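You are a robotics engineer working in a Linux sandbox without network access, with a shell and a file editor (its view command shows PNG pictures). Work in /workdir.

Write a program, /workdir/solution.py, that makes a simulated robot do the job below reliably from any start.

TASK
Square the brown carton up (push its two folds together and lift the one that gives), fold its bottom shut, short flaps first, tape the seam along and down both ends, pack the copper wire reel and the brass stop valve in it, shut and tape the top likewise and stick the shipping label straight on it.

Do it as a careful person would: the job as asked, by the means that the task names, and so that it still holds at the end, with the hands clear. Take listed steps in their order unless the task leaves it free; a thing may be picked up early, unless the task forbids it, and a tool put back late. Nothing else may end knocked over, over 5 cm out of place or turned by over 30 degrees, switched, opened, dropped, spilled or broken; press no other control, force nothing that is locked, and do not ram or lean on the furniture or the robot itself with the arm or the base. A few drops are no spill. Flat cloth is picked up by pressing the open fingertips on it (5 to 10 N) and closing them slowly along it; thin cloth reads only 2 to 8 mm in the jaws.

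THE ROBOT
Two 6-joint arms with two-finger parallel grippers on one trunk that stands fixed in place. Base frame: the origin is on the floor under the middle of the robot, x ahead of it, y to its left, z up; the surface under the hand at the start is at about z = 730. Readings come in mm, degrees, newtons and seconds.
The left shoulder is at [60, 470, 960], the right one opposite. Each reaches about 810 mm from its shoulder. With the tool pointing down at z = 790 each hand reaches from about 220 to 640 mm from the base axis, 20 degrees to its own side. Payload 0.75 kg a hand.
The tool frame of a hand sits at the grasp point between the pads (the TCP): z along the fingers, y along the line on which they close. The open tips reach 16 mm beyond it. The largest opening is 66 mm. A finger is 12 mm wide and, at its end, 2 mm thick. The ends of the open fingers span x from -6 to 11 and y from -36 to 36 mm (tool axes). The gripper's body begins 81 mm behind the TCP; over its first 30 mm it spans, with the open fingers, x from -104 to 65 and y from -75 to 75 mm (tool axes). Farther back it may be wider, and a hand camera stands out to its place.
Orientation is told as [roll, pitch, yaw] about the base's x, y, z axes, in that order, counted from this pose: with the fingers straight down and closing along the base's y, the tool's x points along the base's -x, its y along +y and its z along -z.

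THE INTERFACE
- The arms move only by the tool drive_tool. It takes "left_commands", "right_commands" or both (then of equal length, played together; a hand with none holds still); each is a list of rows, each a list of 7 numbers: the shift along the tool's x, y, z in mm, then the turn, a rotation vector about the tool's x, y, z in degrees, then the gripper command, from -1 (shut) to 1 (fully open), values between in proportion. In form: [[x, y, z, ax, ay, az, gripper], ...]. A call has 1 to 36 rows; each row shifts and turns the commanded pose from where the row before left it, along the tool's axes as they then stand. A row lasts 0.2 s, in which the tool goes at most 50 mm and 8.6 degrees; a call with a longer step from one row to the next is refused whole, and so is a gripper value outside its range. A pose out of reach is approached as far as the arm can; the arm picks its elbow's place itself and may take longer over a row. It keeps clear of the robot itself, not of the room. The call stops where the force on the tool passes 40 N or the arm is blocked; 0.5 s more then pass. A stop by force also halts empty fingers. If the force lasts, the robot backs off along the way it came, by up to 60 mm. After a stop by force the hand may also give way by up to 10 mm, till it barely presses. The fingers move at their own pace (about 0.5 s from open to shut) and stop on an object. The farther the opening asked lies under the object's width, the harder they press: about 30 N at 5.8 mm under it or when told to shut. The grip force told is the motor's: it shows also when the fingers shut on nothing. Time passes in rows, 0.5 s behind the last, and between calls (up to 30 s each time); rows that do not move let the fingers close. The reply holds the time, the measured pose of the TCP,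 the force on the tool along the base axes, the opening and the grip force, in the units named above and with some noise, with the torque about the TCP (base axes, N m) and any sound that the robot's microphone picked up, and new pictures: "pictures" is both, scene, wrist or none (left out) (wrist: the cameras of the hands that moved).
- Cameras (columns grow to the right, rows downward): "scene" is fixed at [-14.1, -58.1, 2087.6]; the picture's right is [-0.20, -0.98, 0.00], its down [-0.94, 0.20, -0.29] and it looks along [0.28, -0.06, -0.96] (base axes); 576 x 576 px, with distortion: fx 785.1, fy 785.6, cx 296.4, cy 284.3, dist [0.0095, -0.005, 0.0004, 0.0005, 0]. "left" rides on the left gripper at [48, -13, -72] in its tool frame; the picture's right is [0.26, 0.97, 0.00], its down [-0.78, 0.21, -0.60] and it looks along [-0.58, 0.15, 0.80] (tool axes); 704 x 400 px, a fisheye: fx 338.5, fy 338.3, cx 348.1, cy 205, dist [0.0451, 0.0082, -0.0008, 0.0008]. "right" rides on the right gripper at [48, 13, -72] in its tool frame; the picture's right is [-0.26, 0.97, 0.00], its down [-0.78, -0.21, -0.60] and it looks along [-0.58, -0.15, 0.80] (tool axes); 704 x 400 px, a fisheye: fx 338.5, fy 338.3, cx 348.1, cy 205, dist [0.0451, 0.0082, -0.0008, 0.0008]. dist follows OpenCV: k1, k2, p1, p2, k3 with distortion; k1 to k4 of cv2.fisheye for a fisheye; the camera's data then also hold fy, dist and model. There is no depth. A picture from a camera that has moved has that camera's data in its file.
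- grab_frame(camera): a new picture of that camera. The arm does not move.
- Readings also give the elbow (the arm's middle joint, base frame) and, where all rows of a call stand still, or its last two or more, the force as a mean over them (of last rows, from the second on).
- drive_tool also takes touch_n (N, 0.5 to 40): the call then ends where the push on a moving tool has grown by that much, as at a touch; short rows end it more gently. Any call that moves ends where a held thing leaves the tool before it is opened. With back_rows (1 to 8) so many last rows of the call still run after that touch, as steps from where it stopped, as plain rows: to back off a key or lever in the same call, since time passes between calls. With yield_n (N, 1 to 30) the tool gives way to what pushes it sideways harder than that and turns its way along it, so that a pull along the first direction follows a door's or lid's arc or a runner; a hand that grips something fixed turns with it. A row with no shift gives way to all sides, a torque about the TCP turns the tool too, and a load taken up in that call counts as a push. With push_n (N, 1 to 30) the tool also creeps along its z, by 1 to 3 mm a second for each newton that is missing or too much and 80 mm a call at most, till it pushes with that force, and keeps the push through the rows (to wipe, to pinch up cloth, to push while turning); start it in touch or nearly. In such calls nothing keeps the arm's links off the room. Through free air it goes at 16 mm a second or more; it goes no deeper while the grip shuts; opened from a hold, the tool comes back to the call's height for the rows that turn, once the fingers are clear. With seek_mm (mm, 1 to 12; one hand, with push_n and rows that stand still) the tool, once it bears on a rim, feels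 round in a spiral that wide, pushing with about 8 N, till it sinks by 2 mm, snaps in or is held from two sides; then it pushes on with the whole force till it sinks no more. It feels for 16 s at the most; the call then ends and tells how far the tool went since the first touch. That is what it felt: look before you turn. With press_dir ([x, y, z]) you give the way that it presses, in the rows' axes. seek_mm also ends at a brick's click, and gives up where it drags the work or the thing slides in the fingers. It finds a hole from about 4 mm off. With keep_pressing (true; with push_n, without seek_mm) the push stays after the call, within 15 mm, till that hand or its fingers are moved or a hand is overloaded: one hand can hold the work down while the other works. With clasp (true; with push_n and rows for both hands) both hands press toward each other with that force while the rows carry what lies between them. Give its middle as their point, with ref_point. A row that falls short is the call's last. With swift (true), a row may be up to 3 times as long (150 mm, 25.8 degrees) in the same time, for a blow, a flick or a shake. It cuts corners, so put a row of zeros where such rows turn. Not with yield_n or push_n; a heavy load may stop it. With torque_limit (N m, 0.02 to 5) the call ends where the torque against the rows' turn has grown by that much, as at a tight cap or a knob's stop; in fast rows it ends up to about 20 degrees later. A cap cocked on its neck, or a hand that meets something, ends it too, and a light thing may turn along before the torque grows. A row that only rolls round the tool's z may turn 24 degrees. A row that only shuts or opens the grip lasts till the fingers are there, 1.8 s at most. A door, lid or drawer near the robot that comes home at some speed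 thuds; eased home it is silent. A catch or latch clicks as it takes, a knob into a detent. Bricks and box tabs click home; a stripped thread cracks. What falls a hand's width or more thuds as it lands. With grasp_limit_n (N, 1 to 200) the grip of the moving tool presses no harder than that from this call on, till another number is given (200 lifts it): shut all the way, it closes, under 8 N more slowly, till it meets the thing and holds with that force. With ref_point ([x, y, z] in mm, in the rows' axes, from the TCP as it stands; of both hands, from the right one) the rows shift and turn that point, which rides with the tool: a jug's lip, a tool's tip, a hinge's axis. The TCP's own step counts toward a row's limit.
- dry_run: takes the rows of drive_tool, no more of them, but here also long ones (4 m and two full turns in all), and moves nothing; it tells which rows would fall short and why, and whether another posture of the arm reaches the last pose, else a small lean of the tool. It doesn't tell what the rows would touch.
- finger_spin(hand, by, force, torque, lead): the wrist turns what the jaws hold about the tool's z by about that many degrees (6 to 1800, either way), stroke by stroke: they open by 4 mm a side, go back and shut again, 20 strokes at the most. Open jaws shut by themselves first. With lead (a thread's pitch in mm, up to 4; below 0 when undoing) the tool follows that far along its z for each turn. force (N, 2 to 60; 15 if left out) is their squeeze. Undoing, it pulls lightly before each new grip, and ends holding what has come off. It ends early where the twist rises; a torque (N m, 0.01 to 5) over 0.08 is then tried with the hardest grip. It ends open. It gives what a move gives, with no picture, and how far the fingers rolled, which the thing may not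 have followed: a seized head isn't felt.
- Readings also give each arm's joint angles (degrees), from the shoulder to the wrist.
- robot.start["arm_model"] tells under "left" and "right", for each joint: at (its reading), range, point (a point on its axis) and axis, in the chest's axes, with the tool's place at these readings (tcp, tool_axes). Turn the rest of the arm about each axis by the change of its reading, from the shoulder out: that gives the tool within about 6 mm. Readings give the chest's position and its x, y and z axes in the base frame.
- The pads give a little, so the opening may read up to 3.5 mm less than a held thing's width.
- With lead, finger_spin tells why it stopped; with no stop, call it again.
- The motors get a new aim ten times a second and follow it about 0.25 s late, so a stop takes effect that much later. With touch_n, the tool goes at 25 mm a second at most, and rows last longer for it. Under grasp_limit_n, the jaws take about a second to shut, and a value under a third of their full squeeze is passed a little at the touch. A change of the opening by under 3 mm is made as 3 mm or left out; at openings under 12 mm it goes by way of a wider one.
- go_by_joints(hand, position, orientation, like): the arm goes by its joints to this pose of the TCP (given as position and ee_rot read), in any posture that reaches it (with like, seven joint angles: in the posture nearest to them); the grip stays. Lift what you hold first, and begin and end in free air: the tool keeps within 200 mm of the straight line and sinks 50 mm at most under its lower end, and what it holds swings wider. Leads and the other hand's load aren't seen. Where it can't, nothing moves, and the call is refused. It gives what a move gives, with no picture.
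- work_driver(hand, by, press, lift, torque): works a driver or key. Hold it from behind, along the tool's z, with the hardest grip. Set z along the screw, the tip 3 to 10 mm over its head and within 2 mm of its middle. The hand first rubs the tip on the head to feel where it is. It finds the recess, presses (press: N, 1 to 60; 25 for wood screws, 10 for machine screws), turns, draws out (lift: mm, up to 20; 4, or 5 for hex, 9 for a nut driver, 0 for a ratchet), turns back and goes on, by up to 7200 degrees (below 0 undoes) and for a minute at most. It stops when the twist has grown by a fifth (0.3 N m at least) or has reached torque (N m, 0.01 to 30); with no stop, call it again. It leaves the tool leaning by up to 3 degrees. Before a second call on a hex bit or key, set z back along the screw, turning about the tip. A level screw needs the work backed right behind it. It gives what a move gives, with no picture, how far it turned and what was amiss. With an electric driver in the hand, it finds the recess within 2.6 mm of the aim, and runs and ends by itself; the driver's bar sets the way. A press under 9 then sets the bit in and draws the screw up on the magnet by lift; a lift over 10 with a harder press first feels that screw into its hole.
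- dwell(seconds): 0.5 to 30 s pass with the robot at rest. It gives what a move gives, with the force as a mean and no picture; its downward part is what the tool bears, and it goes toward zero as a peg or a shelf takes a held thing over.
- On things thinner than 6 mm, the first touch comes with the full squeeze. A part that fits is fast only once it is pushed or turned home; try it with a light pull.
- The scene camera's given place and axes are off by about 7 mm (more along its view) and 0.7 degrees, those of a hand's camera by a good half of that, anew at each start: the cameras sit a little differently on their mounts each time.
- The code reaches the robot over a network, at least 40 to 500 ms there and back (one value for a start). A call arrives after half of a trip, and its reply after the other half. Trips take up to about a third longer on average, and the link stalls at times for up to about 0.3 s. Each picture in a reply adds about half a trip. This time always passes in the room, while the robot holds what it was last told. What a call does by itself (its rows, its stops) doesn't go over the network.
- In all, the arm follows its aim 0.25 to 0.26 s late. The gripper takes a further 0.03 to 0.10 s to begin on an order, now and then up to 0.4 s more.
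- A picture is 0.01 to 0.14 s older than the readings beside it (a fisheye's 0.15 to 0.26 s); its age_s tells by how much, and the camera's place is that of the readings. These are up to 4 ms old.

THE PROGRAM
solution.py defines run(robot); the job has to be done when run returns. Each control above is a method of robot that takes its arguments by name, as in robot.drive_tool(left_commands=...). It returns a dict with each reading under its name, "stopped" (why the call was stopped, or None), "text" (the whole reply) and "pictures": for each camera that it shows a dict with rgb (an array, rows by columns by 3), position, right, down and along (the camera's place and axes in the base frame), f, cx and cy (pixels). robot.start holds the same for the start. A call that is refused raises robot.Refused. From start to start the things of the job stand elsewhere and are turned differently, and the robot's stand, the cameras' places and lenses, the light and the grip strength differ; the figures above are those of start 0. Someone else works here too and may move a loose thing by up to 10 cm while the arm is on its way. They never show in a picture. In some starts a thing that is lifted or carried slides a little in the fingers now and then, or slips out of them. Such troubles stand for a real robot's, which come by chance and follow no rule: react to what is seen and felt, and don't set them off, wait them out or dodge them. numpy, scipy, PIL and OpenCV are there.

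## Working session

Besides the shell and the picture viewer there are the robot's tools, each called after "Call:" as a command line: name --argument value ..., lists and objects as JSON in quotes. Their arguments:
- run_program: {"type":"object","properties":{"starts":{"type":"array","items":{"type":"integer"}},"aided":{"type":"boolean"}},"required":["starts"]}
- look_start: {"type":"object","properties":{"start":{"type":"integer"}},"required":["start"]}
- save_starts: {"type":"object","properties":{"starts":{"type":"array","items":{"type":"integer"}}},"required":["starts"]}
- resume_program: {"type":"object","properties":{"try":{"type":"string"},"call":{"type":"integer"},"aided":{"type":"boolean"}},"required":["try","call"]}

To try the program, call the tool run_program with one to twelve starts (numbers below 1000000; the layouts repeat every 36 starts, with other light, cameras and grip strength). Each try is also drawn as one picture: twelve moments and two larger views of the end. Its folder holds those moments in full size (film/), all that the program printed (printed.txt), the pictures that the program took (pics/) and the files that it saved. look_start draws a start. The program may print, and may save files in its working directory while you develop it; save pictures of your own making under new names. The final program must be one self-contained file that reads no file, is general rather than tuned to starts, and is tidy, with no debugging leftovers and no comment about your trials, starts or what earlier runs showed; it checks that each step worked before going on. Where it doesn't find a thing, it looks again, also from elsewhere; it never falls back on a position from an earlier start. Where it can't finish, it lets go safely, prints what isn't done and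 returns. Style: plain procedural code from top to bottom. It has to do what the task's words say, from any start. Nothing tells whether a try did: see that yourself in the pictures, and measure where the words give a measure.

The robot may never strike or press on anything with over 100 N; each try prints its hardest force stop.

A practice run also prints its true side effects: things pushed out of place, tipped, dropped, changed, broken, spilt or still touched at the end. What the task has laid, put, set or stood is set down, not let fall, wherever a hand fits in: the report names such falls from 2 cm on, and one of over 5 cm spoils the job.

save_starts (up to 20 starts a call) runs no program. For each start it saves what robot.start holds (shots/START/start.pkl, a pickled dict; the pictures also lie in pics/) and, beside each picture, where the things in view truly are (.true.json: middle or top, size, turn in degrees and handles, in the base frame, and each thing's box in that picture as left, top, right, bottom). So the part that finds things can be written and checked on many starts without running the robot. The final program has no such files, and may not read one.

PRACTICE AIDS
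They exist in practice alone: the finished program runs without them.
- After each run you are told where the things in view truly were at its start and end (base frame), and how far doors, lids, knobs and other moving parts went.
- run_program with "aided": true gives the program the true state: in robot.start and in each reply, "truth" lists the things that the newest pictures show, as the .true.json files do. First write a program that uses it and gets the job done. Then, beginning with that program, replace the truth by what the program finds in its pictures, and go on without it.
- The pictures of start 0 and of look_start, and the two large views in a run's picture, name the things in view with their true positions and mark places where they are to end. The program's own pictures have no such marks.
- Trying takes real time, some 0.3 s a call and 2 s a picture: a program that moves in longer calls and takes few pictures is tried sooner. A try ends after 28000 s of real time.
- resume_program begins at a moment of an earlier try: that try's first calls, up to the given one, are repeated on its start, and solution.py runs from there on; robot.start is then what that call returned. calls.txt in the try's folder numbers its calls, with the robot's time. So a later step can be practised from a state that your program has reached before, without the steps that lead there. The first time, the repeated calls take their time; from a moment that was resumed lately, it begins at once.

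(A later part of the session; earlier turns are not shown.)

```bash
cd /workdir && ls && wc src/*.py
```

```text
cam.py
cases.py
col.py
dv.py
e10.py
e11.py
e11b.py
e12.py
e13.py
e14.py
e15.py
e16.py
e17.py
e18.py
e19.py
e2.py
e20.py
e21.py
e22.py
e23.py
e24.py
e25.py
e26.py
e27.py
e28.py
e29.py
e3.py
e30.py
e31.py
e32.py
e33.py
e34.py
e35.py
e36.py
e37.py
e38.py
e39.py
e4.py
e40.py
e41.py
e42.py
e5.py
e6.py
e7.py
e8.py
e9.py
ed.py
explore1.py
fake.py
fake2.py
fliplib.py
gunlib.py
kfit.py
kin.py
last.sh
lay.py
lib0.py
lib1.py
lib2.py
mk.py
mk.sh
mk2.sh
mont.py
off.py
pics
runs
sag.py
sag2.py
sfm.py
shots
sm.py
solution.py
src
src_084
src_094
start0
stiff.py
survey_opt.py
survey_opt2.py
t.py
t1.py
t10.py
t11.py
t12.py
t13.py
t14.py
t15.py
t16.py
t17.py
t18.py
t19.py
t2.py
t20.py
t21.py
t22.py
t23.py
t24.py
t25.py
t26.py
t27.py
t28.py
t29.py
t3.py
t30.py
t31.py
t32.py
t33.py
t34.py
t35.py
t36.py
t37.py
t38.py
t39.py
t4.py
t40.py
t41.py
t42.py
t5.py
t6.py
t7.py
t8.py
t9.py
tl.py
truths.py
v
x1.py
x10.py
x2.py
x3.py
x4.py
x5.py
x6.py
x7.py
x8.py
x9.py
  435  2627 19004 src/a_base.py
  189  1146  9639 src/b_camera.py
  182  1370  9856 src/c_find.py
  493  3924 25410 src/d_plan.py
  111   902  7920 src/dev.py
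  178  1252  9201 src/e_look.py
  490  2044 18672 src/f_job.py
 2078 13265 99702 total
```

```bash
cd /workdir && cat src/d_plan.py
```

```text
# ---------------------------------------------------------------- the things
# The standing carton has its own axes: x along its seam, from the middle of its foot. Its sides, each with a flap,
# are numbered: 0 the far end, 1 the near end, 2 the left side, 3 the right side.

THINGS = {}  # the place of each thing
GOODS = {"reel": 53, "valve": 31}  # what is to be packed, and the width of its top rim
PACKED = {"reel": (22, 38), "valve": (12, 27)}  # how far from the carton's middle they go: out of the end flaps' swing
GOODS_LOAD = 2, 30 * Z  # their weight, and where it hangs on the tool
BODIES = {"flat carton": [((75, 0, 7), (374, 254, 14))], "reel": [((0, 0, 19), (50, 50, 38))],
          "valve": [((0, 0, 14), (72, 28, 28)), ((0, 0, 35), (30, 30, 12))],
          "gun": [((-89, -17, 29), (130, 22, 34)), ((36, 8, 29), (100, 100, 58)), ((118, -38, 28), (72, 52, 56))],
          "label": [((0, 26, 37), (120, 118, 75)), ((0, 0, 73), (76, 114, 6))]}
UPSIDE_DOWN, UPRIGHT = 126.5, 52.5  # how high the middle of the walls stands
LABEL_Y = 26  # the label goes this far left of the seam
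FIRM_X = 285  # from here on there is surely table
NEAREST_Y = 62  # a thing that lies farther right is in the way of the standing carton


def own(place, points):
    """Points that are given in a thing's own axes, in the base frame."""
    return place[:3] + np.array(points, float) @ rot(Z, place[3]).T


def body_points(name):
    return [shell(*np.column_stack([np.subtract(middle, np.divide(size, 2)), np.add(middle, np.divide(size, 2))]).ravel())
            for middle, size in BODIES[name]]


def body(name, place):
    return [solid(own(place, middle), size, rot(Z, place[3])) for middle, size in BODIES[name]]


def note(name, place):
    THINGS[name], ROOM[name] = place, body(name, place)


def side_of(place, waist, side, shear=0):
    """The middle of a flap's hinge, and the way from there into the carton."""
    s = 1 - 2 * (side % 2)
    middle, inward = (112 * s * X, -s * heading(shear)) if side < 2 else (77 * s * heading(90 + shear), -s * Y)
    return own(place, middle + (waist + (46.5 if side < 2 else 50.5)) * Z), rot(Z, place[3]) @ inward


# ---------------------------------------------------------------- the ways of the hands

FOLD_EDGE = np.array([-3, 0, 16.0])  # the edge of the fingertips that bears on a fold
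OFF_MIDDLE = 16  # the folds are held this much toward the bottom flaps
OPENING = [  # shear, squeeze, slope of the diagonal, height, lean of each hand, share of the way to where it is to stand
    (2, 15, 0, 0, 65, 65, 0), (10, 15, 4, 12, 65, 65, 0), (20, 14, 9, 28, 65, 65, 0), (40, 11, 16, 50, 60, 65, 0),
    (60, 8, 24, 68, 60, 65, 0), (75, 6, 15, 100, 42, 52, 0), (85, 6, 0, 150, 28, 40, 0.3), (105, 6, 0, 185, 22, 42, 0.7),
    (135, 6, 0, 215, 20, 44, 1), (135, 12, 0, 230, 20, 44, 1), (135, 12, 0, 245, 15, 15, 1)]
GUN_GRIP = np.array([-36, 17, 34.0]), DOWN  # the gun's pose in the tool's axes
ROLLER = np.array([141, -50.5, 28])
LEANS = {LEFT: (0, -10, -20, 10, 20, -30), RIGHT: (-20, -10, 0, -30)}  # for the reel and the valve
TAIL = {UPSIDE_DOWN: 48, UPRIGHT: 44}  # how far down the end walls the tape goes; the top's must not meet the bottom's


def whole(stages):
    return sum(stages.values(), [])


def unzip(pairs):
    return [pair[0] for pair in pairs], [pair[1] for pair in pairs]


def at_folds(middle, along, up, shear, squeeze, leans, wide=0, dip=0):
    """Both hands on the two folds that are pushed together."""
    span = np.sqrt(220**2 + 150**2 + 2 * 220 * 150 * cos(shear)) + shear / 30 + wide
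    turns = [frame(s * cos(lean) * along - sin(lean) * up, -s * sin(lean) * along - cos(lean) * up)
             for s, lean in zip((1, -1), leans)]
    turns[0] = rot(np.cross(Z, turns[0][:, 2]), dip) @ turns[0]
    return [(middle - s * along * span / 2 - axes @ FOLD_EDGE - off * along, axes, s * squeeze * along)
            for s, axes, off in zip((1, -1), turns, (20 * sin(dip), 0))]


def beside_folds(flat, height, wide):
    return at_folds(own(flat, [75, -OFF_MIDDLE, 4.6 + height]), heading(flat[3]), Z, 2, 0, (65, 65), wide)


def pressed(pair, *forces):
    """A pair of waypoints at which the hands also press down."""
    return [(p, axes, push - force * Z) for (p, axes, push), force in zip(pair, forces)]


def opening_way(flat, stand):
    """From the first push on the folds to the carton hanging over the place where it is to stand, open and overbent."""
    start, way = own(flat, [75, -OFF_MIDDLE, 4]), []
    for shear, squeeze, slope, height, *leans, share in OPENING:
        along = heading(flat[3] + share * (-90 - flat[3]))
        way.append(at_folds(start + share * (stand[:3] - start) * [1, 1, 0] + height * Z, cos(slope) * along + sin(slope) * Z,
                            cos(slope) * Z - sin(slope) * along, shear, squeeze, leans))
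    return way


def standing_way(place):
    """Turns the open carton bottom up, sets it down and lets it spring back."""
    over, along = place[:3] + 253 * Z, heading(place[3] - 141)
    up, seat = np.cross(Z, along), place[:3] + (UPSIDE_DOWN + OFF_MIDDLE) * Z
    return ([at_folds(over, -Y, rot(Y, roll) @ Z, 135, 12, (15 - roll / 9,) * 2) for roll in (45, 90)],
            [at_folds(seat + height * Z, along, up, 135, 10, (-8, 8), 0, dip) for height, dip in ((50, 0), (15, 9), (1, 9))],
            [at_folds(seat + height * Z, along, up, shear, 0, (-8, 8), 0, dip)
             for shear, height, dip in ((135, 1, 9), (105, 1, 9), (88, 10, 15), (85, 90, 20))])


def drag_way(flat, goal, points):
    """Upright fingers that press on points of the flat carton and slide it to the goal."""
    places = np.linspace(flat, goal, 5)
    rows = [(flat, 90, 0), (flat, 20, 0), (flat, 10, 3), *[(place, 10, 10) for place in places], (goal, 10, 0), (goal, 90, 0)]
    turns = {hand: rot(np.cross(Z, SHOULDER[hand][0] - flat[:3]), 7) @ DOWN for hand in points}
    return {hand: [(own(place, [*point, height]) - turns[hand] @ TIP, turns[hand], -press * Z) for place, height, press in rows]
            for hand, point in points.items()}


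def inner_finger(hinge, inward, tip, slope, turn, push):
    """The hand across a wall, pointing out of the carton, with the tip of its inner finger at a point."""
    axes = frame(-cos(slope) * inward - sin(slope) * Z, turn * np.cross(Z, inward))
    tip = hinge + tip[0] * inward + tip[1] * Z - 33 * (sin(slope) * inward - cos(slope) * Z)
    return tip - axes @ TIP, axes, -push * Z


def short_flap_way(hinge, inward, turn):
    """Folds an end flap in with the back of the inner finger; then the jaws straddle the wall and overbend it."""
    way = []
    for angle, reach, slope, off, push in ((0, 58, 50, 32, 0), (0, 58, 55, 8, 0), (0, 58, 55, 0, 3), (15, 58, 55, 0, 5),
                                           (30, 58, 55, 0, 6), (50, 58, 65, 0, 6), (70, 52, 75, 0, 7), (90, 48, 80, 0, 8)):
        along, out = np.array([sin(angle), cos(angle)]), np.array([-cos(angle), sin(angle)])
        flank = np.array([cos(slope - 20), sin(slope - 20)])
        tip = reach * along if angle + slope > 110 else 76 * along - (76 - reach) * flank + off * flank[::-1] * [-1, 1]
        way.append(inner_finger(hinge, inward, tip + 2 * out + 2 * np.array([-sin(slope), cos(slope)]), slope, turn, push))
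    return way + [inner_finger(hinge, inward, tip, slope, turn, push)
                  for tip, slope, push in (((45.5, -28), 80, 8), ((52, 30), 75, 0), ((60, 100), 70, 0))]


def long_flaps_way(place, waist, shear, angles):
    """Both hands fold the side flaps in, from the angles at which they stand; in the last row they let go."""
    way = []
    for share, off, push in ((0, 35, 0), (0, 6, 0), (0.15, 0, 2), (0.35, 0, 4), (0.55, 0, 5), (0.75, 0, 7), (1, 0, 8), (1, 0, 11),
                             (1, 70, 0)):
        way.append([])
        for side, first, x in zip((2, 3), np.minimum(angles, 45), (-60, -46)):
            hinge, inward = side_of(place, waist, side, shear)
            angle = first + share * (90 - first)
            out = sin(angle) * Z - cos(angle) * inward
            tip = hinge + x * heading(place[3]) + 58 * (cos(angle) * Z + sin(angle) * inward) + (2 + off) * out
            way[-1].append((*stick(tip, azimuth(inward), 30 + min(angle, 0) / 2), -push * out))
    return way


def spread_way(place):
    """Both hands bend the side flaps of the top outward."""
    way = []
    for angle, off, push in ((0, 40, 0), (0, 6, 0), (10, 0, 2), (25, 0, 3), (40, 0, 4), (55, 0, 4), (40, 0, 0), (25, 0, 0),
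                             (20, 40, 0)):
        way.append([])
        for side in (2, 3):
            hinge, inward = side_of(place, UPRIGHT, side)
            rim = hinge + 76 * (cos(angle) * Z - sin(angle) * inward) + 2 * (sin(angle) * Z + cos(angle) * inward)
            flank, up = cos(35) * inward - sin(35) * Z, cos(35) * Z + sin(35) * inward
            tip = rim + 18 * flank + off * up + 6 * (sin(55) * inward + cos(55) * Z)
            way[-1].append((*stick(tip, azimuth(inward), 55), -push * up))
    return way


def gun_lifting_way(gun, grip, shift):
    """From the gun lying flat to the gun on edge in the air. Its nose bears on the table till it is on edge;
    first it slides there by a shift of its place."""
    way = []
    for roll, pitch, lift, share in ((0, 0, 0, 0), (5, 5, 0, 0.1), (15, 8, 0, 1), (35, 17, 0, 1), (55, 25, 0, 1), (75, 33, 0, 1),
                                     (90, 38, 0, 1), (90, 38, 20, 1), (90, 38, 130, 1)):
        axes, foot = rot(Z, gun[3] + share * shift[3]) @ rot(Y, pitch) @ rot(X, roll), ROLLER * [1, 1, 0]
        origin = own(gun, foot) + share * shift[:3] + (lift + 11 * np.sqrt(1 - min(axes[2, 2]**2, 1))) * Z - axes @ foot
        way.append((origin - axes @ grip[1].T @ grip[0], axes @ grip[1].T))
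    return way


def strip_way(place, waist, grip, pry=22):
    """The stages of laying a strip from the far end to the near one. To press the roller on a wall the hand rolls
    by pry against the handle, for the jaws bear the more twist the farther they are pried open."""
    top, onward, low = own(place, (waist + 52.5) * Z), -heading(place[3]), -TAIL[waist]
    stages = dict(  # the roller along the seam and over the top, the gun's lean, the push along the seam and down, the roll
        coming=[(-165, 30, 15, 0, 0, 0), (-150, low, 15, 0, 0, 0), (-135, low, 12, 0, 0, 0)],
        starting=[(-126.5, low, 12, 5, 0, -pry)],
        rising=[(-126.5, -10, 12, 5, 0, -pry - 3), (-127, -8, 12, 1, 0, 0), (-128, 2, 14, 1, 0, 0), (-125, 12, 17, 0, 0, 0),
                (-116, 18, 20, 0, 0, 0), (-106, 18, 25, 0, 0, 0)],
        first=[(-102, 12.5, 27, 0, 5, 0), (-60, 12.5, 35, 0, 6, 0), (-30, 12.5, 40, 0, 6, 0)],
        second=[(40, 12.5, 45, 0, 7, 0), (100, 12.5, 45, 0, 7, 0)],
        rounding=[(116, 12.5, 48, 0, 7, 0), (125, 12.5, 57, 0, 0, 0), (134, 5, 58, 0, 0, 0), (137, -12, 58, 0, 0, 0)],
        bearing=[(128, -12, 58, -5, 0, pry)],
        falling=[(128, low + 4, 58, -5, 0, pry + 3)],
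        cutting=[(128, low + 4, lean, -5, 0, pry + 3) for lean in (48, 43, 38, 32)],
        leaving=[(128, low, 44, 0, 0, 0), (158, low, 44, 0, 0, 0), (160, 50, 35, 0, 0, 0)])

    def waypoint(along, height, lean, push, press, roll):
        axes = frame(np.cross(Z, onward), -cos(lean) * Z - sin(lean) * onward) @ grip[1].T
        return (top + along * onward + height * Z - axes @ (grip[0] + grip[1] @ ROLLER), rot(np.cross(Z, onward), roll) @ axes,
                push * onward - press * Z)

    return {name: [waypoint(*row) for row in stage] for name, stage in stages.items()}


def holding_way(place, waist):
    """The stages of the left hand, which holds the flaps shut ahead of the roller and the carton still behind it."""
    stages = dict(ahead=[(-60, 12, 11, 5), (-60, -11, 11, 5), (-60, -11, 5, 9)],
                  yielding=[(-60, -11, 13, 0), (-60, 60, 30, 0), (-20, 90, 30, 0)],
                  behind=[(30, 60, 30, 0), (30, 0, 20, 0), (30, 0, 5, 3), (30, 0, 5, 13)], leaving=[(30, 0, 15, 0), (30, 130, 85, 0)])
    return {name: [(*stick(own(place, [x, y, waist + 52.5 + z]), place[3] - 90, 30), -press * Z) for x, y, z, press in stage]
            for name, stage in stages.items()}


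def clasp(pivot, yaw, turned, squeeze=0, off=0):
    """Both hands on the side walls: the left one is a pivot, the open right one turns the top toward the robot."""
    across, pair = heading(yaw + 90), []
    for s, angle, slope in ((1, 180, 15), (-1, 90 + turned, turned / 6)):
        down = rot(across, -angle) @ Z
        axes = frame(sin(slope) * down - s * cos(slope) * across, down)
        bearing = [2.5 - 5.5 * min(slope / 5, 1), 0, 16]
        pair.append((pivot + s * (79 + off) * across - axes @ bearing, axes, -s * squeeze * across))
    return pair


def carrying_way(start, end, turn):
    """Takes the carton at one pivot, turns it by 0 or 90 degrees and sets it down; start and end are the pivot's places."""
    def at(pivot, height, *state):
        return clasp(pivot[:3] + height * Z, pivot[3], *state)

    first = 90 - turn
    carrying = ([at(end, TABLE + 205 - end[2], turned, 9) for turned in range(0, 91, 15)] if turn else
                [at(pivot, 20, 90, 9) for pivot in np.linspace(start, end, 4)])
    return ([at(start, 25, first, 0, 40), at(start, 0, first, 0, 8)],
            [at(start, height, first, 9) for height in (0, 0, 20)], carrying + [at(end, 15, 90, 9)],
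            [at(end, -2, 90, 9), at(end, -2, 90), at(end, 0, 90, 0, 10), at(end, 20, 90, 0, 40)])


def shifted(place, point):
    return np.r_[own(place, point), place[3]]


def shifting_way(place, work, waist):
    return carrying_way(shifted(place, (waist + 40) * Z), shifted(work, (waist + 40) * Z), 0)


def tipping_way(place, work):
    """From bottom up to lying on the near end, a little short of the work place."""
    return carrying_way(shifted(place, (UPSIDE_DOWN + 18) * Z), shifted(work, [-30, 0, 114]), 90)


def righting_way(place, work):
    """From lying on the near end to upright at the work place."""
    return carrying_way(shifted(place, [41, 0, 164]), shifted(work, [-50, 0, UPRIGHT + 41]), 90)


def grasp_way(foot, turn, lean, heights=(85, 20, 0)):
    """The hand comes down on the top rim of the reel or the valve, which stands at foot."""
    axes = rot(Z, turn) @ rot(Y, lean) @ DOWN
    return [(foot[:3] + (30.5 + height) * Z - axes @ TIP, axes) for height in heights]


def pinch(tip, toward):
    """The left hand on the end of the label, which runs toward an azimuth; the hand itself stands askew to it."""
    axes = stick(tip, toward, 22, 90)[1]
    axes = axes @ rot(Y, -18)
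    return tip - axes @ TIP, axes


def peeling_way(label):
    """The left hand comes to the overhanging end of the label, and draws the label off the feeder."""
    return [pinch(own(label, [0, y - 57, z + 75]), label[3] + 90)
            for y, z in ((-35, 110), (-25, 55), (-15, 8), (-5, 2), (15, -4), (0, 0), (-25, 6), (-60, 20), (-100, 45), (-100, 120))]


def label_way(place, aside=0, askew=0):
    """The left hand lowers the label, far end first, and in the last three rows draws back from under it.
    The label may sit aside and askew in the jaws."""
    return [pinch(own(place, [x, LABEL_Y - aside, UPRIGHT + 52.5 + z]), place[3] - askew)
            for x, z in ((-22, 110), (-22, 66), (-22, 56), (-29, 42), (-36, 26), (-40, 12), (-41, 6), (-41, 13), (-64, 15), (-68, 70))]


def dabbing_way(place):
    """The right hand presses the label on spot by spot; on the third spot it waits for the left one to let go."""
    spots = [(x, 0) for x in (46, 19, -8, -21, -34, -48, 5, 32, 57)] + [(x, y) for y in (28, -28) for x in range(-48, 58, 21)]
    rows = [(46, 0, 70, 0)] + [(x, y, z, press) for x, y in spots for z, press in ((12, 0), (0, 5), (0, 5), (12, 0))]
    return [(*stick(own(place, [x, LABEL_Y + y, UPRIGHT + 55.5 + z]), place[3] + 90, 55), -press * Z) for x, y, z, press in rows]


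# ---------------------------------------------------------------- choosing places

AMPLE = 25


def follow(hand, way):
    """Joint angles along a way, in the posture that stays farthest from the limits, and how far that is in mm."""
    first, runs = inverse(hand, way[0]), []
    for q in () if first is None else (first, flipped(first)):
        run = [q]
        for pose in way[1:]:
            run.append(inverse(hand, pose, run[-1]))
            if run[-1] is None:
                return None, -1
        steady = 100 - np.abs(np.diff(run, axis=0, prepend=[q])).max()
        runs.append((run, 4 * min(np.min(run - LOWEST), np.min(HIGHEST - run), np.abs(run)[:, 4].min(), steady, 15)))
    return max(runs, key=lambda pair: pair[1], default=(None, -1))


def margins(hand, way, width, solids, carried=()):
    """How much room an arm has along a way: to the limits of its joints, of its reach, and to the solids."""
    yield 604 - max(norm(pose[0] - 200 * pose[1][:, 2] - SHOULDER[hand][0]) for pose in way)
    run, slack = follow(hand, way)
    yield slack
    for q in run or ():
        yield gap(*outline(hand, q, width, list(carried)), solids)


def pair_margins(pairs, widths, solids):
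    for hand, way, width in zip(HANDS, unzip(pairs), widths):
        yield from margins(hand, way, width, solids)


def roomiest(options, room_for, ample):
    """The first option that leaves ample room, or else the one that leaves the most; and how much that is."""
    most, chosen = 0, None
    for option in options:
        least = ample
        for margin in room_for(option):
            least = min(least, margin)
            if least <= most:
                break
        if least > most:
            most, chosen = least, option
        if most >= ample:
            break
    return chosen, most


def choose(options, room_for, purpose, ample=AMPLE):
    chosen, _ = roomiest(options, room_for, ample)
    if chosen is None:
        raise Trouble(f"there is no room {purpose}")
    return chosen


def entry(hand, way):
    """The joint angles from which a hand can follow a way."""
    run, slack = follow(hand, way)
    if slack <= 0:
        raise Trouble(f"a place is out of the {hand} hand's reach")
    return run[0]


def approach(left=None, right=None):
    """Brings the hands to where their ways begin."""
    travel(*[way and entry(hand, way) for hand, way in zip(HANDS, (left, right))])


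def by_nearness(places, near, weights=(1, 1, 0, 4)):
    return places[np.argsort(norm((places - near) * weights), kind="stable")]


def carried_gun(grip):
    return [part @ grip[1].T + grip[0] for part in body_points("gun")]


def best_lifting_way(gun, grip):
    def room_for(way):
        yield from margins(RIGHT, way, 20, obstacles("table", "gun", "unknown"))
        yield from (margin + 15 for margin in margins(RIGHT, way[2:], 20, obstacles("table", "gun"), carried_gun(grip)))

    shifts = by_nearness(grid(np.arange(-100, 30, 25), np.arange(0, 250, 30), [0], np.arange(0, -41, -10)), np.zeros(4))
    return choose([gun_lifting_way(gun, grip, shift) for shift in shifts], room_for, "to lift the gun")


def end_flap_margins(place, waist, solids):
    for side in (0, 1):
        yield max(min(margins(RIGHT, short_flap_way(*side_of(place, waist, side), turn), 66, solids)) for turn in (1, -1))


def work_margins(place, waist):
    """The room for all that is done to the carton at a place, with that side up."""
    solids = obstacles("table", "beam", "flat carton", "carton")
    yield from (place[0] - FIRM_X - 90, gap(own(place, shell(-114, 114, -79, 79, 0, 100)), 0, solids) + 5)
    yield from margins(LEFT, whole(holding_way(place, waist)), 0, solids)
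    yield from margins(RIGHT, whole(strip_way(place, waist, GUN_GRIP)), 20, solids, carried_gun(GUN_GRIP))
    yield from pair_margins(long_flaps_way(place, waist, 0, (0, 0)), (0, 0), solids)
    if waist == UPSIDE_DOWN:
        yield from pair_margins(sum(tipping_way(place, place), []), (0, 50), solids)
    else:
        yield from margins(LEFT, label_way(place), 10, solids)
        yield from (margin + 6 for margin in margins(LEFT, label_way(place), 10, ROOM["beam"]))


def work_place(waist):
    places = grid(np.arange(FIRM_X + 115, 470, 15), np.arange(-200, -30, 15), [TABLE], [-5, 0, 5, 10])
    return choose(by_nearness(places, [415, -110, TABLE, 0]), lambda place: work_margins(place, waist), "for the carton")


def standing_place(work):
    """Where the carton is first stood up and has its end flaps folded."""
    solids = obstacles("table", "flat carton", "carton")

    def room_for(place):
        yield gap(own(place, shell(-150, 150, -85, 85, 0, 100)), 0, solids) + 5
        yield from pair_margins(sum(standing_way(place), []), (40, 40), solids)
        place = place + [0, 0, 0, 6]
        yield from end_flap_margins(place, UPSIDE_DOWN, solids)
        yield from pair_margins(sum(shifting_way(place, work, UPSIDE_DOWN), []), (0, 50), solids)

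    places = grid(np.arange(FIRM_X + 95, 450, 15), np.arange(-230, -30, 15), [TABLE], [15, 20, 25, 30])
    return choose(by_nearness(places, [400, -120, TABLE, 25]), room_for, "to stand the carton up", 18)


def packing_place(start):
    """Where the carton is to stand once it is turned over."""
    solids = obstacles("table", "beam", "carton")

    def room_for(place):
        yield gap(own(place, shell(-145, 114, -79, 79, 0, 100)), 0, solids) + 5
        yield from pair_margins(spread_way(place), (0, 0), solids)
        for way in righting_way(shifted(place, -6 * X), place), tipping_way(start, place):
            yield from (margin + 8 for margin in pair_margins(sum(way, []), (0, 50), solids))
        yield from end_flap_margins(place, UPRIGHT, solids)
        yield from work_margins(place, UPRIGHT)

    places = grid(np.arange(FIRM_X + 115, 450, 15), np.arange(-160, -60, 10), [TABLE], [0, 5])
    return choose(by_nearness(places, [FIRM_X + 115, -142, TABLE, 5]), room_for, "to pack the carton", 16)


def best_grasp(hand, foot, leans, solids):
    """The turn and the lean with which a hand best comes down on a thing at foot, and the room that it has."""
    def room_for(option):
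        way = grasp_way(foot, *option)
        q = inverse(hand, way[-1])
        yield -1 if q is None else 500 * (0.985 - strain(hand, q, GOODS_LOAD))
        yield from margins(hand, way, 66, solids)

    bearing = azimuth(foot[:3] - SHOULDER[hand][0])
    options = [(bearing + s * turn, lean) for lean in leans for turn in range(0, 170, 24) for s in (1, -1)[:1 + (turn > 0)]]
    return roomiest(options, room_for, 15)


def lifting_shift(name, hand, way):
    """How far aside a thing is to be lifted, so that it clears what overhangs it."""
    points, solids = own(THINGS[name], np.vstack(body_points(name))), obstacles("table", name)

    def room_for(shift):
        yield from (30 + gap(points + shift + height * Z, 0, solids) for height in (20, 50, 80))
        yield from (38 + margin for margin in margins(hand, [moved(pose, shift) for pose in way[:2]], GOODS[name], solids))

    return choose([0 * X, *20 * heading(np.arange(0, 360, 45))], room_for, f"to lift the {name}", 39)


def packing_way(name, inside, lean):
    """Into the carton, diagonally across from what is inside. The hand keeps its lean, so that the thing stays upright."""
    place = CARTON["place"]
    goals = [shifted(place, [*corner * PACKED[name], 6]) for corner in grid([1, -1], [1, -1])]
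    for foot in inside.values():
        goals = [max(goals, key=lambda goal: norm(goal[:2] - foot[:2]))]
    ways = [grasp_way(goal, place[3] + turn, lean, (205, 60, 25, 0)) for goal in goals for turn in range(0, 360, 15)]
    return choose(ways, lambda way: (margin + 6 for margin in margins(RIGHT, way, min(GOODS[name] + 16, 66), obstacles("table"))),
                  f"to pack the {name}", 13)


def relay_place(name, lean):
    """Where the left hand, with this lean, can set a thing down for the right one to take it; None if nowhere."""
    solids = obstacles("table", name)

    def room_for(foot):
        yield gap(foot[:3] + 20 * Z, 38, solids)
        yield best_grasp(RIGHT, foot, LEANS[RIGHT], solids)[1]
        yield best_grasp(LEFT, foot, [lean], solids)[1]

    feet = grid(np.arange(FIRM_X + 30, 430, 15), np.arange(NEAREST_Y + 5 - 24 * ("carton" in ROOM), 145, 12), [TABLE], [0])
    return roomiest(by_nearness(feet, feet[0] + [0, 14, 0, 0]), room_for, 13)[0]


def squaring_margins(flat, stand, solids):
    yield from own(flat, [[-120, -OFF_MIDDLE, 0], [270, -OFF_MIDDLE, 0]])[:, 0] - FIRM_X
    yield from pair_margins([beside_folds(flat, 60, 20), beside_folds(flat, 0, 20)] + opening_way(flat, stand), (40, 40), solids)


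def squaring_place(flat, stand):
    """The nearest place to square the flat carton up, to which it can be slid without meeting anything."""
    solids, points = obstacles("table", "flat carton"), shell(-112, 262, -127, 127, 7, 7)
    now = min(gap(own(flat, points), 0, solids), 10)

    def room_for(goal):
        yield AMPLE * (own(goal, points)[:, 1].max() <= max(own(flat, points)[:, 1].max(), THINGS["label"][1]))
        for place in np.linspace(goal, flat, 5)[:-1]:
            yield 15 + gap(own(place, points), 0, solids) - now
        yield from squaring_margins(goal, stand, solids)

    places = grid(np.arange(310, 470, 10), np.arange(-220, 30, 10), [TABLE], np.arange(-115, -60, 5))
    return choose(by_nearness(places, flat, (1, 1, 0, 3)), room_for, "to square the carton", 15)
```

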